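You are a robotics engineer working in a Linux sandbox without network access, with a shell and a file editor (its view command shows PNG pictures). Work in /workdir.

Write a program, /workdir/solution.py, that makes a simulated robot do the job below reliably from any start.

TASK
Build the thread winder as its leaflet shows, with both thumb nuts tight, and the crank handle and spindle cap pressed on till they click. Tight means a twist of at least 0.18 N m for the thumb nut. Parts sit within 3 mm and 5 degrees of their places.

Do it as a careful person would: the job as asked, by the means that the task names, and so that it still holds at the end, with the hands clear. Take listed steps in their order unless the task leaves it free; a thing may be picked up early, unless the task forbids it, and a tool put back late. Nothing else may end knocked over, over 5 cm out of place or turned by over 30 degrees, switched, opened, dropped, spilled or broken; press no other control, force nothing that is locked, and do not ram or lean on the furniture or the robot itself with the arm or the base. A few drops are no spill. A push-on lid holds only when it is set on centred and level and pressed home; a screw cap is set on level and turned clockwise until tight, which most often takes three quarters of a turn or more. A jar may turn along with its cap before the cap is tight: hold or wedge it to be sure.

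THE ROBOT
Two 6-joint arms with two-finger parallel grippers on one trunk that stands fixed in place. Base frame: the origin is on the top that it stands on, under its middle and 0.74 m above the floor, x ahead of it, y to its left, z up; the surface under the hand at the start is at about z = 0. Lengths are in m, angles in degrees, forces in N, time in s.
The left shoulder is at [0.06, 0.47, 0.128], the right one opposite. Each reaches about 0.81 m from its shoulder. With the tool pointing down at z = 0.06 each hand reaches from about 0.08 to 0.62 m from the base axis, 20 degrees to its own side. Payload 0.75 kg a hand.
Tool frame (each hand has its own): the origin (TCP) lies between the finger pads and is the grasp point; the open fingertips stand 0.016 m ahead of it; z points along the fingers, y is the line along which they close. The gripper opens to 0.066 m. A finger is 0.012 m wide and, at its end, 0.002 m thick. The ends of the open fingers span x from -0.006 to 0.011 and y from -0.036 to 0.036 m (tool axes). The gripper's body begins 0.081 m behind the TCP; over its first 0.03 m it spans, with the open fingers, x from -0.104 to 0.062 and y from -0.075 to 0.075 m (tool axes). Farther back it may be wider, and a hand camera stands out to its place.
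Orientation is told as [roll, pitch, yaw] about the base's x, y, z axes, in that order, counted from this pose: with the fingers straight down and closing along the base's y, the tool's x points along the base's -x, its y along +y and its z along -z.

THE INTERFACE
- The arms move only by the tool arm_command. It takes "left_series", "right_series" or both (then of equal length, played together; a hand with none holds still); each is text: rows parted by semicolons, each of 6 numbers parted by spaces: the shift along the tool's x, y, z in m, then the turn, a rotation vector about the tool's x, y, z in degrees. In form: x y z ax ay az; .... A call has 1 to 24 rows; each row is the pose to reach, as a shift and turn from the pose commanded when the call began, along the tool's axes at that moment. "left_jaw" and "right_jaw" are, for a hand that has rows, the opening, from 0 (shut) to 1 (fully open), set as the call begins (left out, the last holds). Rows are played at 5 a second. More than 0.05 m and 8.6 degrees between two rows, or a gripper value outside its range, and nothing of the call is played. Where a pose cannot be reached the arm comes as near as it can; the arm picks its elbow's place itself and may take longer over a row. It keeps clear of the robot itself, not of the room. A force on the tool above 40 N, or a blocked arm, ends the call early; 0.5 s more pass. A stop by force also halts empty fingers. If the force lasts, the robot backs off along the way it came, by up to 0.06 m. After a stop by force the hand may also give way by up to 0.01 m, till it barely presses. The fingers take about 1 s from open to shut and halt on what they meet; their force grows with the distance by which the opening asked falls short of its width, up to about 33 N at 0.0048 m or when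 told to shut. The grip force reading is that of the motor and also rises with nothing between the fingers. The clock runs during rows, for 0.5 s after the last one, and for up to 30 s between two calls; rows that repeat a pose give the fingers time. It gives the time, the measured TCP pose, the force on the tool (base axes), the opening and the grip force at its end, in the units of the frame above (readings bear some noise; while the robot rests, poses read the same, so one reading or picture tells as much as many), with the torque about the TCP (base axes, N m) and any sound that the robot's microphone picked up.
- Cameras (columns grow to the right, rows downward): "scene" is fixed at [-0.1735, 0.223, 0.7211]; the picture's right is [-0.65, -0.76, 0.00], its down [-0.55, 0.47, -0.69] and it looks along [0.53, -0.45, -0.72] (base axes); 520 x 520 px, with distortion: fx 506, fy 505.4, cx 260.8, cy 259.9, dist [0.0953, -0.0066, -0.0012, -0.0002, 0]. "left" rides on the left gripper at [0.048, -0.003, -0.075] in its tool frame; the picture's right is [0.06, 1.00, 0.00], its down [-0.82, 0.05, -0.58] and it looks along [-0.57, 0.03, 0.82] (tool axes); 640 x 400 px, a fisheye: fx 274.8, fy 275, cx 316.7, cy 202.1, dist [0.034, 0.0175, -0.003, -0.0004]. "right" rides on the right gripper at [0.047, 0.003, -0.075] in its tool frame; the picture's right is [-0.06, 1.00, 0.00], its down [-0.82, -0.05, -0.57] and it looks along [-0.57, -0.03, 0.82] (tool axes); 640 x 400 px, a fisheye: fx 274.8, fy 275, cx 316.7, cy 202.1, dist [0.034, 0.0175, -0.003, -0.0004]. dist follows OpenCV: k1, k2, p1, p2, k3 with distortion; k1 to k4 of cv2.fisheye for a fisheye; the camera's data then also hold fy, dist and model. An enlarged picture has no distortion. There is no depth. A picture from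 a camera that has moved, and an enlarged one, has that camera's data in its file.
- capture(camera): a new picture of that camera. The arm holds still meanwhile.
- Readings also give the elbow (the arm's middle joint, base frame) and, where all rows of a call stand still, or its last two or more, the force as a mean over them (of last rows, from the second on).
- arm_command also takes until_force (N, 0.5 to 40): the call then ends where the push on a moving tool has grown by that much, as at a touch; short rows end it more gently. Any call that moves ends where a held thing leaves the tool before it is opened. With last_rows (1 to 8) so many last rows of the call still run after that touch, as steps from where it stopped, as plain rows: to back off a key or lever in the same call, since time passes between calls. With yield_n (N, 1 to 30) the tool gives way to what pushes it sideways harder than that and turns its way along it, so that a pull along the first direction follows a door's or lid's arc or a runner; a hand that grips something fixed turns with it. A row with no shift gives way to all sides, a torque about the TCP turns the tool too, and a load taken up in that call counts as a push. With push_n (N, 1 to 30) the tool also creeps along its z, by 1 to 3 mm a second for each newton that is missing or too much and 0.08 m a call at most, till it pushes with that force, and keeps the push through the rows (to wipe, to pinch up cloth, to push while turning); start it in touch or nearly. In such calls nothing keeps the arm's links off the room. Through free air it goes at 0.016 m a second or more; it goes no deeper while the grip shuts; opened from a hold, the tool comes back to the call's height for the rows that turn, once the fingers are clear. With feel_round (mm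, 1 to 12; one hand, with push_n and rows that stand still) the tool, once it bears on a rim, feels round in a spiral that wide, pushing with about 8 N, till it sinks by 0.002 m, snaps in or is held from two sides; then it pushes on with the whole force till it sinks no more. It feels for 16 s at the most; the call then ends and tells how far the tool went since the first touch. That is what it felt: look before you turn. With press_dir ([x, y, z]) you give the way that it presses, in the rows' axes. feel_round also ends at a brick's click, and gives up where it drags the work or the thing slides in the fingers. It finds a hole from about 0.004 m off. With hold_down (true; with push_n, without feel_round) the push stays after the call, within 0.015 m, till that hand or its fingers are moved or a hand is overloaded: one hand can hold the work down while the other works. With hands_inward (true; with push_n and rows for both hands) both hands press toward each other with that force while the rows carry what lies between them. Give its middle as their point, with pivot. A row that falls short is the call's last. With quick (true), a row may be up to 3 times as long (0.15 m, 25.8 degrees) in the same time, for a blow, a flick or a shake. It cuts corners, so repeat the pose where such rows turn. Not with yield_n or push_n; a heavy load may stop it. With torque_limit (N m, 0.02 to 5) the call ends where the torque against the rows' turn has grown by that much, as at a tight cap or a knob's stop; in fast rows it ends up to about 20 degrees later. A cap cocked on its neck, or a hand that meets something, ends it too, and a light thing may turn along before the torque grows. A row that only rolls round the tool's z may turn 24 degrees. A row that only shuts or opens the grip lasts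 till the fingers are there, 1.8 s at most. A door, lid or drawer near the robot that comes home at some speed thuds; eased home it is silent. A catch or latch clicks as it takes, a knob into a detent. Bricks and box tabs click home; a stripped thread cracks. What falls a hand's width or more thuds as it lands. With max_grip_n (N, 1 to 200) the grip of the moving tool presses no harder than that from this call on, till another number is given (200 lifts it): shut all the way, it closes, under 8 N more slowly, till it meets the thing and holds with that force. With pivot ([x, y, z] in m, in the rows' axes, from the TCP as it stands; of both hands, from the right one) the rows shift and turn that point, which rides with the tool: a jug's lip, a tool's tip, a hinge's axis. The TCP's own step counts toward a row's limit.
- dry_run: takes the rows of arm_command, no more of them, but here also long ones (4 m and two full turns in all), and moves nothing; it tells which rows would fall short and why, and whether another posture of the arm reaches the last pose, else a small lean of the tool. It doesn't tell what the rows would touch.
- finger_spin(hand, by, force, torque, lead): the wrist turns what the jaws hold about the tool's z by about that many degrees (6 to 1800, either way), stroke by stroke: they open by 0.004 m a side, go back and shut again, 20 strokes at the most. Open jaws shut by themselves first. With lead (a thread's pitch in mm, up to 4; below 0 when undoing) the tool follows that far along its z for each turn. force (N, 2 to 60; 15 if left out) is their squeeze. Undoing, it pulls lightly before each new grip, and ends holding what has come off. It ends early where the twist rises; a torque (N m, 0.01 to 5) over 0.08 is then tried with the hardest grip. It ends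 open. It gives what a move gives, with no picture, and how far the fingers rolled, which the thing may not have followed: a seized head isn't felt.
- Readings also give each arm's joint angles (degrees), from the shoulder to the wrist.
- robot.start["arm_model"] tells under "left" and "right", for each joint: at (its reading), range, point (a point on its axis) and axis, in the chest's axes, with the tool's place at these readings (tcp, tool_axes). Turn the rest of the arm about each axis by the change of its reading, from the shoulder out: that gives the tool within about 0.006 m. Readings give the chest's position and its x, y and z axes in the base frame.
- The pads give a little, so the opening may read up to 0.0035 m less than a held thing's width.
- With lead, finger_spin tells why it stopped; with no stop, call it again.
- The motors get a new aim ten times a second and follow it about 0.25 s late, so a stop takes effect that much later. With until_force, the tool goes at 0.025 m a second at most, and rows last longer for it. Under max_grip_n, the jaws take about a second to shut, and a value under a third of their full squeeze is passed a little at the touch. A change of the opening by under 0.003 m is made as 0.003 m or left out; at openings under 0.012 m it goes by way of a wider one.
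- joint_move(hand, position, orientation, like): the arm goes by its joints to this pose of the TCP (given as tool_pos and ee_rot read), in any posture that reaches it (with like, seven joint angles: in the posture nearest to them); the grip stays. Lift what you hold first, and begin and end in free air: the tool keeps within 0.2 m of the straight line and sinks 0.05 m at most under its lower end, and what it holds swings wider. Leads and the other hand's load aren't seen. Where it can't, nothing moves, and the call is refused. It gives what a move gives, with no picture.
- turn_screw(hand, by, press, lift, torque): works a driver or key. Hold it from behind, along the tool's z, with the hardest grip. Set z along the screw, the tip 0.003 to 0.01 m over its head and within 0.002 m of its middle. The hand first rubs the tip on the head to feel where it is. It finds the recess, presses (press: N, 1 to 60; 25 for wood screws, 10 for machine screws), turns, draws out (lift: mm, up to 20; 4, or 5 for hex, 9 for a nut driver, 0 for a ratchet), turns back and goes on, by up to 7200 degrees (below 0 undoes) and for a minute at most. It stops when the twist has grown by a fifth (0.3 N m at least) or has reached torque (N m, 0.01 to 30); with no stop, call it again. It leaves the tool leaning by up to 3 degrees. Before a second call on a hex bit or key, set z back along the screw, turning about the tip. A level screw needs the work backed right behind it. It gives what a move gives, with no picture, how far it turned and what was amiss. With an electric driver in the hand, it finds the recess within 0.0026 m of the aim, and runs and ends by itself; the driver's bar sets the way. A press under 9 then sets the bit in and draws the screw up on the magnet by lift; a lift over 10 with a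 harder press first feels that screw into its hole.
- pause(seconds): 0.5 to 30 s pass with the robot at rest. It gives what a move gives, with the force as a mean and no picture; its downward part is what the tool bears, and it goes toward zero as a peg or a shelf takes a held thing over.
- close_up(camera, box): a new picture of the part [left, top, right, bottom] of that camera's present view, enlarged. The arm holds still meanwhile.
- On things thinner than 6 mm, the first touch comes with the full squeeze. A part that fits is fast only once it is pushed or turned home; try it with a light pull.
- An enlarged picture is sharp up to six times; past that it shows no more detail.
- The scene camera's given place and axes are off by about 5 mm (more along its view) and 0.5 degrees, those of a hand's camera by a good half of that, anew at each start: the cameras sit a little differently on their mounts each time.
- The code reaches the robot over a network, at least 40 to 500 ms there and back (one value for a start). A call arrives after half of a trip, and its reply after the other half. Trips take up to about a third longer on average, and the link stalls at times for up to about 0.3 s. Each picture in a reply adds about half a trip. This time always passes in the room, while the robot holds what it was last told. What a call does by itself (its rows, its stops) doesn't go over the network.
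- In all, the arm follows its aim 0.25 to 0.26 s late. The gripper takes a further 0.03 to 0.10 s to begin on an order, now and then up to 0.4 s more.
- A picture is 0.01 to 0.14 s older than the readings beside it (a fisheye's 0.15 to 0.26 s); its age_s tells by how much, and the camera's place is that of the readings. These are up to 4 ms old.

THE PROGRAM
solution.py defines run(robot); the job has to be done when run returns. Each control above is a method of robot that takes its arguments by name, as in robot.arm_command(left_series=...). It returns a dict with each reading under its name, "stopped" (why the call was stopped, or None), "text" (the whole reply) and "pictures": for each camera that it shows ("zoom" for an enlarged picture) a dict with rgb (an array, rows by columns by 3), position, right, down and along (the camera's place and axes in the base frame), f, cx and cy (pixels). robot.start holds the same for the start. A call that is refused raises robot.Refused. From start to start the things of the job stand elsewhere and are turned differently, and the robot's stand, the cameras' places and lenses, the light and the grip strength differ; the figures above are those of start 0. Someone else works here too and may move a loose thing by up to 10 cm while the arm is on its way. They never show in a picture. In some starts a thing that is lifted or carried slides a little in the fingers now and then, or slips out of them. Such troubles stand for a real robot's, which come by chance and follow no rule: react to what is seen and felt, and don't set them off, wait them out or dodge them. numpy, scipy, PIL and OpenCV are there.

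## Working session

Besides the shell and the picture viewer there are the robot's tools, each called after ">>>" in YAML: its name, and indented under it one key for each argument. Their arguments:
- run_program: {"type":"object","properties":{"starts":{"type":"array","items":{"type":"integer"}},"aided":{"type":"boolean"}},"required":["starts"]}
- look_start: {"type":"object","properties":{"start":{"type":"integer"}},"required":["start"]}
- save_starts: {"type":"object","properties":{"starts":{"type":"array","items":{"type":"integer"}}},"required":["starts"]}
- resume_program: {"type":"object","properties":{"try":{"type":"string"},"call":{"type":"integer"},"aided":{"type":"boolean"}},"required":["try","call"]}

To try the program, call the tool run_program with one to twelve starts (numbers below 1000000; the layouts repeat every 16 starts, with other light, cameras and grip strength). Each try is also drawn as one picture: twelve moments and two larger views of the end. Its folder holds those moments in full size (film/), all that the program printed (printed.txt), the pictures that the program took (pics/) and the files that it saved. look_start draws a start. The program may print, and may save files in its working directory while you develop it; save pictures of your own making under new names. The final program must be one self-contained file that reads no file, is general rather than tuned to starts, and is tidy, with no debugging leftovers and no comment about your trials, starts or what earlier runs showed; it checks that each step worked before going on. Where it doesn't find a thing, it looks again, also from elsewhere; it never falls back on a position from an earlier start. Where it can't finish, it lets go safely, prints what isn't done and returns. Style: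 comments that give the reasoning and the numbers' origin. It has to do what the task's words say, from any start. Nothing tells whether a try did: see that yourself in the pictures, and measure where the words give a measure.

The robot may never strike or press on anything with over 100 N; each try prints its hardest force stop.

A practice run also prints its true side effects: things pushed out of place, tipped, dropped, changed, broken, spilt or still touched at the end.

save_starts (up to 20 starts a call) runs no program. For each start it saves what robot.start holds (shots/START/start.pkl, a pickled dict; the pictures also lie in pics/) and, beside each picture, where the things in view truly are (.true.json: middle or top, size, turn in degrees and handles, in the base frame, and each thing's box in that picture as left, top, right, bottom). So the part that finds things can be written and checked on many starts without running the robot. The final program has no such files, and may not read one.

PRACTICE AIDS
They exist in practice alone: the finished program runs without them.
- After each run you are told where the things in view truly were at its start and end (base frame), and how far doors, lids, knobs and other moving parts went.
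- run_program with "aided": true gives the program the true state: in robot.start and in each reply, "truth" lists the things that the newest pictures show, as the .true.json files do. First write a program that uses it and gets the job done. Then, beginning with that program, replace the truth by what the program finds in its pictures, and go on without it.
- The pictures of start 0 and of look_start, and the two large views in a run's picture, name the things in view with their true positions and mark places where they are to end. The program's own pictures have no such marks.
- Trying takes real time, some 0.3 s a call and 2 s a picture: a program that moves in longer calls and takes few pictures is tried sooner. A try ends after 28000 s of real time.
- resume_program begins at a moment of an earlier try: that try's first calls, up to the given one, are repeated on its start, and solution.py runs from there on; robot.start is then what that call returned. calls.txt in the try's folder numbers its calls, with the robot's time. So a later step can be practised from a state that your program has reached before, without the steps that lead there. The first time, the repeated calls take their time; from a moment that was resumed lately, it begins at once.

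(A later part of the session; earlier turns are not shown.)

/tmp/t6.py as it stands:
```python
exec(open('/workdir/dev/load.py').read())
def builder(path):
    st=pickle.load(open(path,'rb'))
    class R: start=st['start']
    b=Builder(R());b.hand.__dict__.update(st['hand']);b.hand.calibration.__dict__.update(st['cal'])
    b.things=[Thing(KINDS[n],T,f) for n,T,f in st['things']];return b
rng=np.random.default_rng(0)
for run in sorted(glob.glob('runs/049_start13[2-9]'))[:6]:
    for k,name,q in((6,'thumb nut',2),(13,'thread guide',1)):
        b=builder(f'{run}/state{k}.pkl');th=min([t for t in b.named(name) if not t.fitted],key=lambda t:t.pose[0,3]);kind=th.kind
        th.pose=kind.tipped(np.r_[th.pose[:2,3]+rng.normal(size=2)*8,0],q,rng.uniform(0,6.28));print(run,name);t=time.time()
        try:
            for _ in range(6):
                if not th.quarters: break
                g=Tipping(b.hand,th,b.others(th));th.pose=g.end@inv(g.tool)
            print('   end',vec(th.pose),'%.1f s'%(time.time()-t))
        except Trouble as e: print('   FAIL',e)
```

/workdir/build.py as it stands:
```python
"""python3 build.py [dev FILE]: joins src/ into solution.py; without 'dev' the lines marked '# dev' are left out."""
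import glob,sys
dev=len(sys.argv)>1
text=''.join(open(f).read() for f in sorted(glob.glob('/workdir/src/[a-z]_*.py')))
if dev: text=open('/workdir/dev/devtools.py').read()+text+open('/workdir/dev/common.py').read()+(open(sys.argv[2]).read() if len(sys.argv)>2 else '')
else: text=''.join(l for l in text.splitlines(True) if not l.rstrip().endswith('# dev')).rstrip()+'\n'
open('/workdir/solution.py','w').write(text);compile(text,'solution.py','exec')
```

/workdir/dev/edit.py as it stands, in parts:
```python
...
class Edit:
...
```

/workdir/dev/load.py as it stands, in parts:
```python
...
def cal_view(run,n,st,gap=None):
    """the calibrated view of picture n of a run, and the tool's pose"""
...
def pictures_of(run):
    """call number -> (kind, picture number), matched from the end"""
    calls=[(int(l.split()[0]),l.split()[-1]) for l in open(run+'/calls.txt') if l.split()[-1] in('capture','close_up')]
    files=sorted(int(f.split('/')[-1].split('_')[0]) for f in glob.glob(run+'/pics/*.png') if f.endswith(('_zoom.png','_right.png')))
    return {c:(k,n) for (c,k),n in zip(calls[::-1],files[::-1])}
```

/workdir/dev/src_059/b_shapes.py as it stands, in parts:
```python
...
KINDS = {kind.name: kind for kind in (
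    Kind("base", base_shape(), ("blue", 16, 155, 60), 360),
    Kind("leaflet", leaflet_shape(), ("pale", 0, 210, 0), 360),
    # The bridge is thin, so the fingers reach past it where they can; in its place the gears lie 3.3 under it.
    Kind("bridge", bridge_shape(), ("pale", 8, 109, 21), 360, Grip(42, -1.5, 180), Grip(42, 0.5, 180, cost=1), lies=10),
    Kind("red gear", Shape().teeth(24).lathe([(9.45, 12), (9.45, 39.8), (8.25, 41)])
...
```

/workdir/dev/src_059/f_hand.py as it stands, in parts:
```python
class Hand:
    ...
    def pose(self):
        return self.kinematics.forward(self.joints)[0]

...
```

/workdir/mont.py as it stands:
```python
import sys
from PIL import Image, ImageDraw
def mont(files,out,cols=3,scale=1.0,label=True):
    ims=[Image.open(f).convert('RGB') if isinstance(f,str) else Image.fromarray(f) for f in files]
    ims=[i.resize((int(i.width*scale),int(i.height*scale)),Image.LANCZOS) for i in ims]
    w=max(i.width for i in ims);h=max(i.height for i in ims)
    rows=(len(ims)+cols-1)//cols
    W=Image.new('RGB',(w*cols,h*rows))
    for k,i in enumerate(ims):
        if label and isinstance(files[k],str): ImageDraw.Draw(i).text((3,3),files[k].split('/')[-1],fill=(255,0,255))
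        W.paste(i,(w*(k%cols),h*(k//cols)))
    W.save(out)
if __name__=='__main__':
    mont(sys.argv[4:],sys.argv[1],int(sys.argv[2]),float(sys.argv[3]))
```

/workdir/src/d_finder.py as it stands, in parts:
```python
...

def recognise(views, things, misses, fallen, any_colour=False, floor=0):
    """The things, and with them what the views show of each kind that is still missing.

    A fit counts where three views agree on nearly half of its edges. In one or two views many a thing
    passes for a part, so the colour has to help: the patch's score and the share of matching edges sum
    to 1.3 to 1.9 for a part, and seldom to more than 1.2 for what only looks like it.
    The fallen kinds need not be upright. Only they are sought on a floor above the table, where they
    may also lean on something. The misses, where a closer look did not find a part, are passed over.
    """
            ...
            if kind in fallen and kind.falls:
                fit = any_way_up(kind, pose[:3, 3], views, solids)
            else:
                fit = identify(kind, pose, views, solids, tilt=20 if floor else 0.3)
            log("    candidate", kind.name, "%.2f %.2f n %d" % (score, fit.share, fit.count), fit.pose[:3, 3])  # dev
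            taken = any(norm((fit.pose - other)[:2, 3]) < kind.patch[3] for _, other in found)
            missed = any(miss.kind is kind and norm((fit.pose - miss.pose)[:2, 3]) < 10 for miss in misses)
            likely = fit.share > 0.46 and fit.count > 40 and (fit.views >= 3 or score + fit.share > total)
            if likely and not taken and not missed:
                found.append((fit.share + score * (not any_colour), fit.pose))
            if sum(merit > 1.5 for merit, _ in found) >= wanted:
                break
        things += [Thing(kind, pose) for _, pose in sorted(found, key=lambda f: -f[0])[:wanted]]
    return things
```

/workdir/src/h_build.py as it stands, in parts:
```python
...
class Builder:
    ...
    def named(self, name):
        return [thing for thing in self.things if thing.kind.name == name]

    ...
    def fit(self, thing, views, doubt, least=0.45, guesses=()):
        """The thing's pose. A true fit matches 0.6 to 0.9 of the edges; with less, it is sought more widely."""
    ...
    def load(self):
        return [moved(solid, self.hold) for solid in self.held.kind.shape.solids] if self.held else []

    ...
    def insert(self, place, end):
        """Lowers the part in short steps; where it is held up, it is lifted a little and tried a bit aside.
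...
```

```bash
cd /workdir; cat src/b_shapes.py | sed -n 1,297p
```

```text
# ---------------------------------------------------------------- shapes

class Shape:
    """The edges that a thing shows, the solids that hide what is behind it, and its bulk.

    Edges are sharp creases, the outlines of turned walls and the outlines of rounded ribs. The bulk
    is a cloud of points with a radius each, which the gripper has to keep clear of.
    """

    def __init__(self):
        self.creases = np.zeros((0, 13))  # point, tangent, the two faces' normals, own solid
        self.ribs = np.zeros((0, 11))  # point on the axis, tangent, outward, radius, own solid
        self.walls = []  # x, y, lower radius and height, upper radius and height, own solid
        self.solids = []
        self.bulk = np.zeros((0, 4))

    def crease(self, points, tangents, face_a, face_b):
        columns = [np.broadcast_to(c, points.shape) for c in (points, tangents, face_a, face_b)]
        self.creases = np.r_[self.creases, np.c_[(*columns, np.full(len(points), len(self.solids)))]]
        return self

    def line(self, a, b, face_a, face_b, count):
        a, b = np.array(a, float), np.array(b, float)
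        return self.crease(np.linspace(a, b, 2 * count + 1)[1::2], unit(b - a), face_a, face_b)

    def rib(self, a, b, radius, outward, count):
        a, b = np.array(a, float), np.array(b, float)
        rest = np.r_[unit(b - a), unit(np.array(outward, float)), radius, len(self.solids)]
        self.ribs = np.r_[self.ribs, np.c_[np.linspace(a, b, 2 * count + 1)[1::2], np.tile(rest, (count, 1))]]
        return self

    def circle(self, radius, z, x=0.0, y=0.0, faces=((0, 1), (0, 1))):
        out = ring(24 if radius < 6.5 else 40)
        return self.crease(out * radius + (x, y, z), np.cross(UP, out), *[out * r + UP * h for r, h in faces])

    def lathe(self, profile, x=0.0, y=0.0, smooth=()):
        """A turned piece; its profile (radius, height) runs from the foot up and in over the top."""
        profile = np.array(profile, float)
        steps = unit(np.diff(profile, axis=0))
        faces = np.r_[[[0, -1]], np.c_[steps[:, 1], -steps[:, 0]], [[0, 1]]]
        for i, (radius, z) in enumerate(profile):
            if i not in smooth:
                self.circle(radius, z, x, y, faces[i:i + 2])
        for a, b in zip(profile[:-1], profile[1:]):
            if b[1] - a[1] > 1.9:
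                self.walls.append((x, y, *a, *b, len(self.solids)))
        return self.round_solid(profile[:, 0].max(), profile[0, 1], profile[-1, 1], x, y)

    def round_solid(self, radius, z0, z1, x=0.0, y=0.0):
        self.solids.append(drum(x, y, radius, z0, z1))
        for z in np.linspace(z1, z0, int((z1 - z0) / 7) + 2):
            if radius < 4.5:
                points = np.array([[x, y, z, radius]])
            else:
                count = int(radius * 0.9) + 6
                points = np.c_[ring(count, radius, z) + (x, y, 0), np.zeros(count)]
            self.bulk = np.r_[self.bulk, points]
        return self

    def box_solid(self, xs, ys, zs):
        self.solids.append(hull(corners(xs, ys, zs)))
        top = np.array(corners(*[np.linspace(a, b, int((b - a) / 7) + 2) for a, b in (xs, ys)], zs[1:]))
        # Inside the rim the points are sunk balls that touch each other, so that no fingertip fits between them.
        radii = 3.5 * (np.ptp(top, axis=0)[:2] / 2 - abs(top - top.mean(0))[:, :2] > 3.5).all(1)
        self.bulk = np.r_[self.bulk, np.c_[top - np.outer(radii, UP), radii]]
        return self

    def rounded_box(self, xs, ys, zs, radius, pitch):
        (x0, x1), (y0, y1), (z0, z1) = [(a + radius, b - radius) for a, b in (xs, ys, zs)]
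        for z, up in ((z0, -1), (z1, 1)):
            for side, x, y in ((-1, x0, y0), (1, x1, y1)):
                self.rib((x0, y, z), (x1, y, z), radius, (0, side, up), int((x1 - x0) / pitch))
                self.rib((x, y0, z), (x, y1, z), radius, (side, 0, up), int((y1 - y0) / pitch))
        return self.box_solid(*[(a + radius / 2, b - radius / 2) for a, b in (xs, ys, zs)])

    def bore(self, radius, z):
        """The mouth of a bore, with its 1 mm chamfer."""
        return self.circle(radius + 1, z).circle(radius, z - 1)

    def teeth(self, count):
        """The top outline of a 12 mm thick gear of module 3, with a tooth on the x axis."""
        pitch = 1.5 * count
        flank = np.array([(pitch - 3.75, 2.05, 12), (pitch, 1.73, 12), (pitch + 2.4, 0.62, 12)])
        tooth = np.r_[flank * (1, -1, 1), flank[::-1]]
        outline = np.concatenate([apply(flat(yaw=k * 2 * np.pi / count), tooth) for k in range(count)])
        for a, b in zip(outline, np.roll(outline, -1, 0)):
            self.line(a, b, UP, UP, 2 if norm(b - a) > 2.5 else 1)
        self.round_solid(pitch + 2.4, 0, 11.9)
        self.solids[-1] = drum(0, 0, pitch, 0, 11.9)
        return self

    def edges(self, eye, others=()):
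        """Points and tangents of the edges seen from the eye, past the other solids."""
        c, r = self.creases, self.ribs
        sight = unit(eye - c[:, :3])
        facing = np.maximum((sight * c[:, 6:9]).sum(1), (sight * c[:, 9:12]).sum(1)) > 0.03
        found = [c[facing][:, [0, 1, 2, 3, 4, 5, 12]]]
        aside = unit(np.cross(r[:, 3:6], eye - r[:, :3]))
        lean = (aside * r[:, 6:9]).sum(1)
        rims = r[:, :3] + aside * (np.sign(lean) * r[:, 9])[:, None]
        found.append(np.c_[rims, r[:, 3:6], r[:, 10]][abs(lean) > 0.7071])
        for x, y, r0, z0, r1, z1, own in self.walls:
            dx, dy = eye[0] - x, eye[1] - y
            cosine = (r0 + (r1 - r0) / (z1 - z0) * (eye[2] - z0)) / max(np.hypot(dx, dy), 1e-6)
            count = int(np.clip((z1 - z0) / 1.5, 3, 16))
            for side in (-1, 1) if abs(cosine) < 0.9 else ():
                angle = np.arctan2(dy, dx) + side * np.arccos(cosine)
                a, b = [np.array([x + k * np.cos(angle), y + k * np.sin(angle), z]) for k, z in ((r0, z0), (r1, z1))]
                rest = np.tile(np.r_[unit(b - a), own], (count, 1))
                found.append(np.c_[np.linspace(a, b, 2 * count + 1)[1::2], rest])
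        found = np.concatenate(found)
        for k, solid in enumerate(self.solids):
            found = found[(found[:, 6] == k) | ~hidden(found[:, :3], eye, solid, -0.1)]
        for solid in others:
            found = found[~hidden(found[:, :3], eye, solid, 0.8)]
        return found[:, :3], found[:, 3:6]


# The base's pins by the part that each takes: x, y, radius and height of the tip. Its plate's top is at 16.
PINS = {"stud A": (-137.1, 0.35, 2.94, 52.25), "stud B": (58.0, 0.35, 2.94, 52.25),
        "red gear": (-82.8, 0.35, 4.0, 32.0), "white gear": (-22.27, 0.35, 4.0, 32.0),
        "green gear": (20.18, 0.35, 4.0, 32.0), "thread guide": (90.65, -41.72, 3.0, 30.1),
        "tension disc": (132.85, -35.68, 3.0, 42.05), "spool": (125.2, 30.9, 4.03, 65.5)}


def base_shape():
    shape = Shape().rounded_box((-155, 155), (-59.85, 59.85), (7, 16), 1.5, 4.2)
    for name, (x, y, radius, top) in PINS.items():
        chamfer = 1.0
        if name.endswith("gear"):
            shape.lathe([(8.8, 16), (8.8, 17.8)], x, y)
            chamfer = 1.18
        shape.lathe([(radius, 16), (radius, top - chamfer), (radius - chamfer, top)], x, y, smooth=[0])
    return shape


def bridge_shape():
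    shape = Shape()
    for z, up in ((0, -UP), (7.8, UP)):
        for side in (-1, 1):
            shape.line((-109.5, 21 * side, z), (109.5, 21 * side, z), up, (0, side, 0), 60)
            shape.line((109.5 * side, -21, z), (109.5 * side, 21, z), up, (side, 0, 0), 16)
    for x, radius in ((-97.55, 3.55), (-43.25, 10.1), (59.75, 11.1), (97.55, 3.55)):
        shape.circle(radius, 7.8, x)
    return shape.box_solid((-109.5, 109.5), (-21, 21), (0, 7.8))


def rest_shape():
    """The H of sticks under the loose bridge, in the bridge's frame; it stays when that is taken."""
    shape = Shape().box_solid((-60, 60), (-6, 6), (-10, -2))
    return shape.box_solid((-78, -60), (-32, 32), (-10, 0)).box_solid((60, 78), (-32, 32), (-10, 0))


def nut_shape():
    """A twelve-sided wheel, 26 across its flats, on a boss."""
    shape = Shape().circle(3.85, 0, faces=[(0, -1)] * 2).lathe([(7.1, 0), (7.1, 4)], smooth=[1]).circle(3.2, 13)
    for k in range(12):
        turn, half = rot([0, 0, k * np.pi / 6]), np.tan(np.pi / 12)
        for r, z, a, b in ((12.4, 4, -UP, (0.7, 0, -0.7)), (13, 4.6, (0.7, 0, -0.7), (1, 0, 0)),
                           (13, 12.4, (1, 0, 0), (0.7, 0, 0.7)), (12.4, 13, (0.7, 0, 0.7), UP)):
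            shape.line(turn @ (r, -r * half, z), turn @ (r, r * half, z), turn @ a, turn @ b, 4)
    return shape.round_solid(13.2, 4, 13)


def guide_shape():
    """A brass foot with a wire, and on that a twelve-sided eye which faces along x."""
    shape = Shape().lathe([(8.9, 0), (8.9, 15.5), (8.9, 20.5), (5.95, 23.5)])
    shape.lathe([(1.95, 23.5), (1.95, 52.5)], smooth=[0, 1])
    middle, spokes = 61.25 * UP, ring(12)[:, ::-1]
    for u, v in zip(spokes, np.roll(spokes, 1, 0)):
        for outward in (u + v, -u - v, (1, 0, 0), (-1, 0, 0)):
            shape.rib(middle + 6.93 * u, middle + 6.93 * v, 1.9, outward, 4)
        ends = [middle + (6.93 + r) * spoke + (x, 0, 0) for spoke in (u, v) for r, x, _ in ring(8, 1.75)]
        shape.solids.append(hull(ends))
    shape.bulk = np.r_[shape.bulk, np.c_[middle + 6.93 * spokes, np.full(12, 2)]]
    return shape


def crank_shape():
    """The origin is under the hub; the arm and the knob lie toward -x."""
    shape = Shape().lathe([(12, 0), (12, 10.3), (12, 14.1), (10.8, 15.3)])
    shape.lathe([(6, 9), (9, 13.8), (9, 33.5), (6, 37.7)], -40.2, smooth=[2])
    return shape.rounded_box((-46.2, -8), (-7, 7), (0, 8.9), 1.7, 2.0)


def tube_shape(radius, height, bore):
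    profile = [(radius - 0.6, 0), (radius, 0.6), (radius, height - 0.6), (radius - 0.6, height)]
    return Shape().bore(bore, height).lathe(profile, smooth=[0])


def finger_shape(gap):
    """The fingers in the tool's frame: wedges whose tips lie off its axis, toward the camera."""
    shape = Shape()
    for side in (-1, 1):
        def corner(back, near, outer):
            return (10.5 + 0.196 * back if near else 0.5 - 0.363 * back,
                    side * (gap / 2 + (1.64 + 0.452 * back if outer else 0.102 * back)), 16 - back)
        inward = (0, -side, 0)
        shape.line(corner(0, 0, 0), corner(0, 1, 0), inward, UP, 14)
        shape.line(corner(0, 1, 0), corner(0, 1, 1), (1, 0, 0), UP, 3)
        shape.line(corner(1, 0, 0), corner(40, 0, 0), inward, (-1, 0, 0), 25)
        shape.line(corner(1, 1, 1), corner(35, 1, 1), (1, 0, 0.3), (0, side, 0), 25)
        shape.line(corner(1, 1, 0), corner(40, 1, 0), (1, 0, 0.3), inward, 12)
        shape.solids.append(hull([corner(b, n, o) for b in (0, 62) for n in (0, 1) for o in (0, 1)]))
        shape.solids.append(hull(corners((-25, 31), (side * (gap / 2 + 6), side * (gap / 2 + 32)), (-44, -81))))
    return shape


def leaflet_shape():
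    """An A3 card that stands on its long edge and leans back, toward +x, at 64 degrees."""
    shape, slope = Shape(), np.array([np.cos(64 * DEG), 0, np.sin(64 * DEG)])
    face, left = np.cross(slope, (0, 1, 0)), np.array([0, 210, 0])
    shape.line(-left, left, face, face, 60)
    for corner in (left, -left):
        shape.line(corner, corner + 90 * slope, face, face, 15)
    sheet = [k * left + s * slope for k in np.linspace(-1, 1, 36) for s in np.arange(0, 298, 11)]
    shape.bulk = np.c_[sheet, np.zeros(len(sheet))]
    shape.solids.append(hull([k * left + p for k in (-1, 1) for p in (0 * slope, 297 * slope, (260, 0, 0))]))
    return shape


class Grip:
    """A way to hold a part: its width there, and how high above its underside the fingertips end.

    across is the turn between the directions, from its y on, along which the fingers may close;
    x is where along the part they do so. A second-best way has a cost, in mm of room.
    """

    def __init__(self, width, tips, across=15, x=0.0, cost=0, play=18):
        self.width, self.tips, self.across, self.x, self.cost = width, tips, across, x, cost
        self.opening = min(width + play, 66)

    def narrow(self):
        """For a part that is hemmed in: the fingers open less and, being wedges, go less deep."""
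        return Grip(self.width, self.tips + 3, self.across, self.x, self.cost + 7, 5)


class Kind:
    """What is known of one kind of thing.

    patch: colour, height, half length and half width of its top face (a disc has no length).
    period: the turn, in degrees, after which it looks the same; 0 if it is round.
    lies: how high above the table it lies while it is loose.
    falls: for a part that tumbles when it slips out, how high its middle lies upright, on its side and on its head.
    """

    def __init__(self, name, shape, patch=None, period=0, *grips, count=1, lies=0, falls=()):
        self.name, self.shape, self.patch, self.period = name, shape, patch, period * DEG
        self.grips = [*grips, *[grip.narrow() for grip in grips]]
        self.count, self.lies, self.falls, self.height = count, lies, falls, shape.bulk[:, 2].max()

    def tipped(self, spot, quarters, heading):
        """Its pose on that spot when it has tipped toward the heading by so many quarter turns."""
        middle = flat(*spot + self.falls[quarters] * UP, heading)
        return middle @ frame(rot([0, quarters * np.pi / 2, 0])) @ flat(z=-self.falls[0])


# Large and distinct things come first: once found, they explain what might be taken for a small one.
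KINDS = {kind.name: kind for kind in (
    Kind("base", base_shape(), ("blue", 16, 155, 60), 360),
    Kind("leaflet", leaflet_shape(), ("pale", 0, 210, 0), 360),
    # The bridge is thin, so the fingers reach past it where they can; in its place the gears lie 3.3 under it.
    Kind("bridge", bridge_shape(), ("pale", 8, 109, 21), 360, Grip(42, -1.5, 180), Grip(42, 0.5, 180, cost=1), lies=10),
    Kind("red gear", Shape().teeth(24).lathe([(9.45, 12), (9.45, 39.8), (8.25, 41)])
         .lathe([(6, 41), (6, 50.8), (4.8, 52)]), ("red", 12, 0, 36), 15, Grip(18.9, 22)),
    Kind("white gear", Shape().circle(4.3, 12).teeth(16), ("pale", 12, 0, 24), 22.5, Grip(52.8, 3, 22.5)),
    Kind("green gear", Shape().teeth(12).lathe([(10.45, 12), (10.45, 26)])
         .lathe([(6, 26), (6, 97.8), (4.8, 99)]), ("green", 12, 0, 18), 30, Grip(12, 33)),
    Kind("spool", Shape().lathe([(17, 4), (18.6, 6), (18.6, 87.8)], smooth=[0]).bore(4.35, 92)
         .lathe([(12.7, 87.8), (12.7, 92)]), ("yellow", 92, 0, 12.7), 0, Grip(37.2, 55)),
    Kind("core", tube_shape(13.4, 62, 6.3), ("yellow", 62, 0, 13.4), 0, Grip(26.8, 32)),
    Kind("crank", crank_shape(), ("black", 15, 0, 12), 360, Grip(24, 3, 180), Grip(18, 18, x=-40.2, cost=7)),
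    Kind("cap", Shape().lathe([(10.95, 0), (10.95, 9), (10.95, 12), (8, 15)]), ("green", 12, 0, 11), 0, Grip(21.9, 3)),
    Kind("thumb nut", nut_shape(), ("yellow", 13, 0, 13), 30, Grip(26, 3, 30), count=2, falls=(6.5, 13, 6.5)),
    Kind("thread guide", guide_shape(), ("yellow", 20, 0, 9), 180, Grip(17.8, 6), falls=(10, 8.9)),
    Kind("tension disc", Shape().bore(3.3, 9).lathe([(14.95, 0.9), (14.95, 8), (4.3, 9)], smooth=[2]),
         ("pale", 8, 0, 15), 0, Grip(29.9, 2), count=2),
    Kind("sleeve", tube_shape(7.95, 17.1, 3.25), ("black", 17, 0, 8), 0, Grip(15.9, 5), count=2),
    Kind("rest", rest_shape(), count=0))}


class Thing:
    def __init__(self, kind, pose, fitted=False):
        self.kind, self.pose, self.fitted = kind, pose, fitted

    @property
    def quarters(self):
        """By how many quarter turns it has tipped over."""
        return round(tilt_of(self.pose) / (np.pi / 2)) if self.kind.falls else 0

    def solids(self):
        return [moved(solid, self.pose) for solid in self.kind.shape.solids]

    def bulk(self):
        return np.c_[apply(self.pose, self.kind.shape.bulk[:, :3]), self.kind.shape.bulk[:, 3]]
```

```bash
cd /workdir; cat dev/nine.py; echo ------; cat /tmp/t7.py; echo -----; cat dev/load.py; echo ----; grep -n "TROUBLE\|survey\|candidate bridge" runs/062_start214/log.txt | head -80
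```

```text
exec(open('/workdir/dev/load.py').read())
def nine_surveys():
    """(run, state index, picture numbers) of surveys from all nine lookouts"""
    out=[]
    for run in sorted(glob.glob('/workdir/runs/0[4-9]*_start*')):
        if not(glob.glob(run+'/state15.pkl') and glob.glob(run+'/calls.txt')) or int(run.split('/')[-1][:3])<44 or int(run.split('/')[-1][:3]) in (53,54,58): continue
        P=pictures_of(run);seq=[];ns=[pickle.load(open(run+f'/state{k}.pkl','rb'))['n'] for k in range(16) if glob.glob(run+f'/state{k}.pkl')]
        if len(ns)<16: continue
        for c,(w,k) in sorted(P.items())+[(9999,('end',0))]:
            j=json.load(open(glob.glob(f'{run}/pics/{k:03d}_*.json')[0])) if w=='close_up' else None
            if j and c>28 and j['position'][2]>0.28 and j['f']<520: seq.append((c,k))
            else:
                if len(seq)>=8: out.append((run,sum(n<seq[0][0] for n in ns)-1,[k for c,k in seq[:9]]))
                seq=[]
    return out
def survey_of(run,K,pics):
    a,b=[pickle.load(open(run+f'/state{k}.pkl','rb')) for k in (max(K,0),K+1)]
    vs=[cal_view(run,k,a,66)[0] for k in pics]
    things=[Thing(KINDS[n],T,f) for n,T,f in a['things'] if f]+[Thing(KINDS[n],T,f) for n,T,f in b['things'] if not f]
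    return vs,things
------
exec(open('/workdir/dev/load.py').read())
exec(open('/tmp/t6.py').read().split('rng=')[0])
run='runs/054_start167';st=pickle.load(open(run+'/state12.pkl','rb'))
P=pictures_of(run);cs=[c for c in sorted(P) if 863<c<896]
views=[cal_view(run,P[c][1],st,66)[0] for c in cs]
b=builder(run+'/state12.pkl');b.things=[t for t in b.things if t.fitted or t.kind.name!='tension disc']
t=time.time();b.things=recognise(views,b.things,[],{KINDS['tension disc']},floor=16);print(time.time()-t,vec(b.things[-1].pose),b.things[-1].kind.name)
print(b.choose(b.things[-1],leaflet_steps()[12]))
-----
# dev helper: executes the source parts into the caller's namespace
import glob,pickle,sys,time,json
sys.path.insert(0,'/workdir')
for _f in sorted(glob.glob('/workdir/src/[a-z]_*.py')): exec(compile(open(_f).read(),_f,'exec'))
from mont import mont
def log(*a): print(*a)
def snap(*a): pass
np.set_printoptions(suppress=True,linewidth=200,precision=2)
def draw(view,items,scale=1):
    img=cv2.resize(view.rgb,None,fx=scale,fy=scale,interpolation=cv2.INTER_CUBIC)
    for it in items:
        P,uv,n=outline(view,it[0],it[1],it[2] if len(it)>2 else ())
        if len(P)==0: continue
        d,c=nearest_edges(view,uv,n,2)
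        for u,dd,cc in zip(uv,d,c):
            cv2.circle(img,tuple(int(v) for v in ((u+0.5)*scale-0.5)*16),12,(0,255,0) if abs(dd)<0.8 and cc>0.25 else (255,0,255),-1,cv2.LINE_AA,4)
    return img
NAMES={'winder base':'base','large red gear':'red gear','white gear':'white gear','green spindle gear':'green gear','bridge plate':'bridge','spacer sleeve':'sleeve','empty yellow core':'core','thread guide':'thread guide','tension disc':'tension disc','teal thread spool':'spool','thumb nut':'thumb nut','crank handle':'crank','spindle cap':'cap'}
def true_things(truth):
    out=[]
    for t in truth:
        if t['name'] not in NAMES: continue
        k=NAMES[t['name']];T=flat(t['centre'][0]*1000,t['centre'][1]*1000,t['foot_top_z'][0]*1000,t['yaw']*DEG)
        if k=='crank': T=T@flat(18.6)
        out.append((k,T))
    return out
def vec(T): return untwist(T)*[1,1,1,1/DEG,1/DEG,1/DEG]
def scatter(x,y,c=None,title='',size=(520,400),rad=2):
    x,y=np.asarray(x,float),np.asarray(y,float);c=np.zeros(len(x)) if c is None else np.asarray(c,float)
    W,H=size;img=np.full((H,W,3),255,np.uint8)
    def ticks(a,b):
        s=10**np.floor(np.log10((b-a+1e-9)/4));s*=[k for k in (1,2,5,10) if (b-a)/(s*k)<9][0];return np.arange(np.ceil(a/s)*s,b+1e-9,s)
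    X=lambda v:int(45+(v-x.min())/(np.ptp(x)+1e-9)*(W-60));Y=lambda v:int(H-25-(v-y.min())/(np.ptp(y)+1e-9)*(H-50))
    for t in ticks(x.min(),x.max()): cv2.line(img,(X(t),20),(X(t),H-20),(225,225,225));cv2.putText(img,'%g'%round(t,4),(X(t)-10,H-6),0,0.38,(0,0,0))
    for t in ticks(y.min(),y.max()): cv2.line(img,(40,Y(t)),(W,Y(t)),(225,225,225));cv2.putText(img,'%g'%round(t,4),(2,Y(t)+4),0,0.38,(0,0,0))
    col=cv2.applyColorMap(np.uint8(255*(c-c.min())/(np.ptp(c)+1e-9))[:,None],cv2.COLORMAP_JET)[:,0,::-1]
    for a,b,k in zip(x,y,col): cv2.circle(img,(X(a),Y(b)),rad,tuple(int(v) for v in k),-1,cv2.LINE_AA)
    cv2.putText(img,title+' (blue %.3g..red %.3g)'%(c.min(),c.max()),(45,13),0,0.42,(0,0,0));return img
def cal_view(run,n,st,gap=None):
    """the calibrated view of picture n of a run, and the tool's pose"""
    f=glob.glob(f'{run}/pics/{n:03d}_*.png')[0];j=json.load(open(f[:-4]+'.json'));j['rgb']=cv2.imread(f)[...,::-1].copy();v=View(j)
    K=Kinematics(st['start'],'right');p0=st['start']['pictures']['right'];c=st['cal']
    h=Hand.__new__(Hand);h.kinematics=K;h.clicks=0;h.take(st['start']);m0=inv(K.forward(h.read)[0])@View(p0).pose
    w=glob.glob(f'{run}/pics/*_right.json')
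    if j.get('model')!='fisheye':
        # an enlarged picture looks the same way as the camera
        pass
    T=v.pose@inv(m0);dx,dy,_=apply(T,(0,0,-200))-K.points[0];b=np.arctan2(dy,dx)
    q=K.solve(T,np.array([b,0.5,1.1,0,1.6,wrap(b-yaw_of(T@frame(DOWN)))]));tool=K.forward(q+c['offsets'])[0];v.pose=tool@c['mount']
    if gap is not None: v.fingers=[moved(s,tool) for s in finger_shape(gap).solids]
    return v,tool
def pictures_of(run):
    """call number -> (kind, picture number), matched from the end"""
    calls=[(int(l.split()[0]),l.split()[-1]) for l in open(run+'/calls.txt') if l.split()[-1] in('capture','close_up')]
    files=sorted(int(f.split('/')[-1].split('_')[0]) for f in glob.glob(run+'/pics/*.png') if f.endswith(('_zoom.png','_right.png')))
    return {c:(k,n) for (c,k),n in zip(calls[::-1],files[::-1])}
----
23:    candidate bridge 0.93 0.67 n 924 [ 371.27 -188.43   10.34]
50:  survey: missing [] [('leaflet', 504.0, -216.0), ('bridge', 371.0, -188.0), ('red gear', 149.0, 29.0), ('white gear', 278.0, 21.0), ('green gear', 434.0, 36.0), ('spool', 433.0, -447.0), ('core', 313.0, -404.0), ('crank', 183.0, -458.0), ('cap', 259.0, -442.0), ('thumb nut', 444.0, -216.0), ('thumb nut', 459.0, -147.0), ('thread guide', 333.0, -451.0), ('tension disc', 370.0, -397.0), ('tension disc', 460.0, -264.0), ('sleeve', 345.0, 41.0), ('sleeve', 430.0, -39.0)]
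347:  TROUBLE bridge the bridge slipped out of the fingers call 248
387:  survey: missing ['bridge'] [('rest', 372.0, -187.0), ('leaflet', 502.0, -217.0), ('spool', 433.0, -447.0), ('core', 313.0, -403.0), ('crank', 183.0, -458.0), ('cap', 259.0, -442.0), ('thumb nut', 445.0, -216.0), ('thumb nut', 459.0, -147.0), ('thread guide', 333.0, -451.0), ('tension disc', 370.0, -396.0), ('tension disc', 460.0, -264.0)]
388:    candidate bridge 0.62 0.37 n 1224 [ 507.38 -320.04   25.79]
389:    candidate bridge 0.61 0.50 n 1018 [ 511.9  -290.28   15.51]
390:    candidate bridge 0.61 0.52 n 1013 [ 513.6  -294.94   13.53]
391:    candidate bridge 0.57 0.43 n 863 [ 518.44 -214.13   17.16]
392:    candidate bridge 0.57 0.38 n 1418 [ 512.43 -234.13   25.47]
393:    candidate bridge 0.56 0.56 n 725 [ 518.57 -184.08   15.98]
394:    candidate bridge 0.54 0.27 n 1276 [ 230.91 -251.81   24.24]
395:    candidate bridge 0.51 0.38 n 1041 [ 510.55 -116.77   24.7 ]
396:    candidate bridge 0.29 0.26 n 1262 [ 239.07 -328.31   31.28]
397:    candidate bridge 0.27 0.15 n 1377 [ 254.78 -232.31   30.98]
398:  TROUBLE bridge the bridge is out of reach or hemmed in call 277
433:  survey: missing ['bridge'] [('rest', 372.0, -187.0), ('leaflet', 502.0, -217.0), ('spool', 433.0, -447.0), ('core', 313.0, -403.0), ('crank', 183.0, -458.0), ('cap', 259.0, -442.0), ('thumb nut', 444.0, -216.0), ('thumb nut', 459.0, -147.0), ('thread guide', 333.0, -451.0), ('tension disc', 370.0, -396.0), ('tension disc', 459.0, -264.0)]
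434:    candidate bridge 0.62 0.40 n 1207 [ 507.74 -319.16   24.49]
435:    candidate bridge 0.61 0.56 n 1029 [ 512.09 -289.81   15.41]
436:    candidate bridge 0.61 0.56 n 986 [ 514.48 -294.82   13.02]
437:    candidate bridge 0.57 0.42 n 803 [ 518.1  -213.87   17.48]
438:    candidate bridge 0.56 0.52 n 733 [ 518.9  -185.41   15.94]
439:    candidate bridge 0.56 0.48 n 1225 [ 510.16 -239.9    19.64]
440:    candidate bridge 0.54 0.25 n 1266 [ 230.8  -251.8    24.81]
441:    candidate bridge 0.51 0.53 n 617 [ 516.95 -116.74   18.65]
442:    candidate bridge 0.29 0.24 n 1212 [ 238.79 -328.54   30.51]
443:    candidate bridge 0.27 0.24 n 1568 [ 275.83 -246.34   16.3 ]
444:  TROUBLE bridge the bridge is out of reach or hemmed in call 306
479:  survey: missing ['bridge'] [('rest', 372.0, -187.0), ('leaflet', 503.0, -217.0), ('spool', 433.0, -447.0), ('core', 313.0, -403.0), ('crank', 182.0, -458.0), ('cap', 259.0, -442.0), ('thumb nut', 445.0, -216.0), ('thumb nut', 459.0, -147.0), ('thread guide', 333.0, -451.0), ('tension disc', 370.0, -396.0), ('tension disc', 460.0, -264.0)]
480:    candidate bridge 0.61 0.33 n 1338 [ 506.71 -318.13   27.77]
481:    candidate bridge 0.61 0.50 n 1086 [ 511.09 -288.89   17.27]
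482:    candidate bridge 0.61 0.52 n 1027 [ 511.93 -295.36   15.71]
483:    candidate bridge 0.57 0.37 n 1412 [ 510.16 -222.61   26.88]
484:    candidate bridge 0.56 0.53 n 602 [ 519.78 -183.59   15.4 ]
485:    candidate bridge 0.54 0.25 n 1320 [ 230.83 -251.74   24.13]
486:    candidate bridge 0.51 0.44 n 682 [ 512.7  -117.83   22.33]
487:    candidate bridge 0.29 0.23 n 1233 [ 238.53 -328.42   30.15]
488:    candidate bridge 0.27 0.22 n 1687 [ 273.53 -248.24   21.64]
489:    candidate bridge 0.27 0.15 n 1280 [ 255.37 -234.01   33.86]
490:  TROUBLE bridge the bridge is out of reach or hemmed in call 335
529:  survey: missing ['bridge'] [('rest', 372.0, -187.0), ('leaflet', 502.0, -217.0), ('spool', 433.0, -447.0), ('core', 312.0, -404.0), ('crank', 182.0, -458.0), ('cap', 259.0, -442.0), ('thumb nut', 444.0, -216.0), ('thumb nut', 459.0, -147.0), ('thread guide', 333.0, -451.0), ('tension disc', 370.0, -396.0), ('tension disc', 460.0, -264.0)]
530:    candidate bridge 0.61 0.37 n 1220 [ 508.35 -319.07   24.31]
531:    candidate bridge 0.61 0.62 n 932 [ 515.03 -288.05   12.39]
532:    candidate bridge 0.61 0.54 n 977 [ 512.81 -295.02   14.57]
533:    candidate bridge 0.57 0.45 n 1167 [ 508.63 -220.42   22.09]
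534:    candidate bridge 0.56 0.39 n 1380 [ 507.76 -241.03   23.49]
535:    candidate bridge 0.56 0.37 n 982 [ 514.47 -188.07   21.62]
536:    candidate bridge 0.54 0.27 n 1258 [ 230.52 -252.     24.66]
537:    candidate bridge 0.52 0.42 n 1089 [ 509.85 -116.64   25.62]
538:    candidate bridge 0.29 0.25 n 1360 [ 237.94 -328.75   31.69]
539:    candidate bridge 0.27 0.26 n 1430 [ 275.8  -245.76   12.42]
540:  TROUBLE bridge the bridge is out of reach or hemmed in call 364
579:  survey: missing ['bridge'] [('rest', 372.0, -187.0), ('leaflet', 502.0, -217.0), ('spool', 433.0, -447.0), ('core', 313.0, -404.0), ('crank', 183.0, -458.0), ('cap', 259.0, -442.0), ('thumb nut', 445.0, -216.0), ('thumb nut', 459.0, -147.0), ('thread guide', 333.0, -451.0), ('tension disc', 370.0, -397.0), ('tension disc', 460.0, -264.0)]
580:    candidate bridge 0.61 0.37 n 1230 [ 508.03 -318.99   25.39]
581:    candidate bridge 0.61 0.54 n 1007 [ 512.23 -289.84   15.76]
582:    candidate bridge 0.61 0.54 n 967 [ 512.78 -297.01   15.12]
583:    candidate bridge 0.57 0.40 n 948 [ 510.21 -214.7    26.33]
584:    candidate bridge 0.57 0.48 n 857 [ 516.95 -184.8    18.44]
585:    candidate bridge 0.54 0.26 n 1246 [ 230.69 -252.01   24.87]
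586:    candidate bridge 0.52 0.54 n 641 [ 518.05 -115.24   16.17]
587:    candidate bridge 0.29 0.24 n 1351 [ 237.64 -328.5    29.12]
588:    candidate bridge 0.27 0.27 n 1453 [ 276.06 -246.44   14.2 ]
589:    candidate bridge 0.26 0.18 n 1030 [ 265.39 -239.87   30.48]
590:  TROUBLE bridge the bridge is out of reach or hemmed in call 393
625:  survey: missing ['bridge'] [('rest', 372.0, -187.0), ('leaflet', 502.0, -217.0), ('spool', 433.0, -447.0), ('core', 313.0, -403.0), ('crank', 182.0, -458.0), ('cap', 259.0, -442.0), ('thumb nut', 445.0, -216.0), ('thumb nut', 459.0, -147.0), ('thread guide', 333.0, -451.0), ('tension disc', 370.0, -396.0), ('tension disc', 460.0, -264.0)]
626:    candidate bridge 0.61 0.38 n 1229 [ 508.09 -318.79   25.12]
627:    candidate bridge 0.61 0.53 n 1021 [ 512.05 -289.49   15.44]
628:    candidate bridge 0.61 0.53 n 998 [ 512.44 -296.43   14.78]
629:    candidate bridge 0.57 0.46 n 1375 [ 512.91 -223.37   24.35]
630:    candidate bridge 0.57 0.58 n 593 [ 518.98 -184.15   16.41]
631:    candidate bridge 0.54 0.27 n 1232 [ 230.68 -251.78   24.58]
632:    candidate bridge 0.52 0.39 n 1093 [ 509.58 -117.32   26.3 ]
633:    candidate bridge 0.29 0.24 n 1291 [ 238.5  -328.6    30.76]
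634:    candidate bridge 0.27 0.38 n 704 [ 269.13 -247.64    6.32]
635:    candidate bridge 0.27 0.22 n 1071 [ 267.23 -244.68   20.22]
636:  TROUBLE bridge the bridge is out of reach or hemmed in call 422
```

```bash
cd /workdir; grep -n "def hidden" -A16 src/a_geometry.py; sed -n 240,280p runs/062_start214/calls.txt | cut -c1-100 | head -50; ls runs/062_start214 | head -40; cat dev/r8.py | head -70
```

```text
109:def hidden(points, eye, solid, margin):
110-    """Whether the sight lines from the points to the eye cross the solid, grown by the margin."""
111-    a = points @ solid[:, :3].T + solid[:, 3] - margin
112-    b = solid[:, :3] @ eye + solid[:, 3] - margin
113-    cross = a / np.where(a == b, 1e-9, a - b)
114-    enter = np.where((a > 0) & (b <= 0), cross, 0).max(1)
115-    leave = np.where((a <= 0) & (b > 0), cross, 1).min(1)
116-    return ~((a > 0) & (b > 0)).any(1) & (enter < leave)
117-
118-
240 440.9 s arm_command
241 443.2 s arm_command
242 444.9 s arm_command
243 446.6 s arm_command
244 450.6 s arm_command
245 451.8 s arm_command
246 453.5 s arm_command
247 453.9 s capture
248 455.4 s pause
249 460.8 s arm_command
250 461.2 s close_up
251 462.7 s pause
252 463.1 s close_up
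253 464.6 s pause
254 467.5 s arm_command
255 467.8 s close_up
256 469.3 s pause
257 472.6 s arm_command
258 473.0 s close_up
259 474.5 s pause
260 479.3 s arm_command
261 479.6 s close_up
262 481.2 s pause
263 484.1 s arm_command
264 484.4 s close_up
265 485.9 s pause
266 489.4 s arm_command
267 489.8 s close_up
268 491.3 s pause
269 496.2 s arm_command
270 496.5 s close_up
271 498.1 s pause
272 503.0 s arm_command
273 503.3 s close_up
274 504.9 s pause
275 509.8 s arm_command
276 510.1 s close_up
277 511.6 s pause
278 542.6 s joint_move
279 544.0 s pause
280 547.7 s arm_command
calls.txt
film
film.png
fits
log.txt
pics
printed.txt
solution.py
state0.pkl
state1.pkl
state2.pkl
state3.pkl
state4.pkl
state5.pkl
# scenario: parts are let fall on their way
_travel,_mount=Builder.travel,Builder.mount
def travel(self,goal,gap=None,rise=0):
    share=getattr(self,'drop',None)
    if self.held and share is not None and sys._getframe(1).f_code.co_name=='sight':
        self.drop=None;hand=self.hand;name=self.held.kind.name
        way=route(hand,Room(hand,self.others(),hand.gap,self.load()),hand.reach(goal),rise)
        steps=np.concatenate([between(a,b) for a,b in zip([hand.joints]+way[:-1],way)])
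        j=steps[:max(1,int(share*len(steps)))]
        hand.follow(list(j[2::3])+[j[-1]]);z=(hand.pose@self.hold)[2,3]
        hand.jaws(hand.gap+14);hand.jaws(0);hand.look(None)
        log('DROP',name,'share %.2f from z %.0f'%(share,z),[(t['centre'],t.get('foot_top_z')) for t in hand.robot.truth if NAMES.get(t['name'])==name],'call',hand.robot.n)
        self.check_hold()
    _travel(self,goal,gap,rise)
def mount(self,place):
    if not hasattr(self,'rng'): self.rng=np.random.default_rng(int(abs(self.base.pose[0,3])*1000))
    name=place.kind.name;self.drop=None
    p,top={'bridge':(0.7,1),'tension disc':(0.5,1),'thumb nut':(0.3,0.6),'thread guide':(0.4,0.5),'crank':(0,0.5)}.get(name,(0,0.4))
    if self.rng.random()<p: self.drop=self.rng.uniform(0.1,top)
    _mount(self,place)
Builder.travel,Builder.mount=travel,mount
def run(robot):
    dev_run(robot)
```

```bash
cd /workdir; cat > /tmp/p1.py <<'EOF'
import sys
sys.path.insert(0,'dev'); from edit import Edit
with Edit('d_finder.py') as e:
    e.rep('''def recognise(views,''','''def on_leaflet(pose, things):
    """Nothing can lie on the steep leaflet, but its foot and its drawings may pass for a part."""
    spots = [(inv(thing.pose) @ pose)[:2, 3] for thing in things if thing.kind.name == "leaflet"]
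    return any(x > -3 and abs(y) < 210 for x, y in spots)


def recognise(views,''')
    e.rep('''            if likely and not taken and not missed:''','''            if likely and not (taken or missed or on_leaflet(fit.pose, things)):''')
EOF
python3 /tmp/p1.py
cat > /tmp/t9.py <<'EOF'
exec(open('/workdir/dev/load.py').read())
exec(open('/tmp/t6.py').read().split('rng=')[0])
run='runs/062_start214';st=pickle.load(open(run+'/state5.pkl','rb'))
P=pictures_of(run);cs=[c for c in sorted(P) if 251<c<277]
views=[cal_view(run,P[c][1],st,66)[0] for c in cs]
b=builder(run+'/state5.pkl');b.things=[t for t in b.things if t.fitted or t.kind.name!='bridge']
F={KINDS['bridge']}
for kw in (dict(),dict(floor=16),dict(any_colour=True)):
    t=time.time();b.things=recognise(views,b.things,[],F,**kw);print(kw,time.time()-t,[(x.kind.name,x.pose[:3,3]) for x in b.named('bridge')])
EOF
python3 /tmp/t9.py
```

```text
{} 2.3832485675811768 []
    candidate bridge 0.62 0.38 n 1327 [ 505.22 -322.19   27.27]
    candidate bridge 0.61 0.47 n 1289 [ 507.19 -289.19   21.75]
    candidate bridge 0.61 0.43 n 1368 [ 504.91 -297.13   24.35]
    candidate bridge 0.58 0.45 n 1047 [ 512.35 -214.23   24.32]
    candidate bridge 0.57 0.38 n 1341 [ 511.5  -185.41   25.05]
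    candidate bridge 0.53 0.42 n 1092 [ 510.91 -115.37   24.51]
    candidate bridge 0.29 0.25 n 1305 [ 238.36 -328.73   32.07]
    candidate bridge 0.27 0.26 n 1581 [ 275.71 -248.23   21.92]
    candidate bridge 0.26 0.20 n 1045 [ 267.57 -244.62   19.68]
{'floor': 16} 29.427466869354248 []
    candidate bridge 0.30 0.03 n 622 [ 274.31 -701.14   11.55]
    candidate bridge 0.27 0.00 n 630 [ 161.37 -700.13    9.73]
    candidate bridge 0.25 0.22 n 1129 [ 282.67 -590.52   -3.28]
{'any_colour': True} 11.232538223266602 []
```

```bash
cd /workdir; python3 build.py dev dev/r8.py
```

```text
(no output)
```

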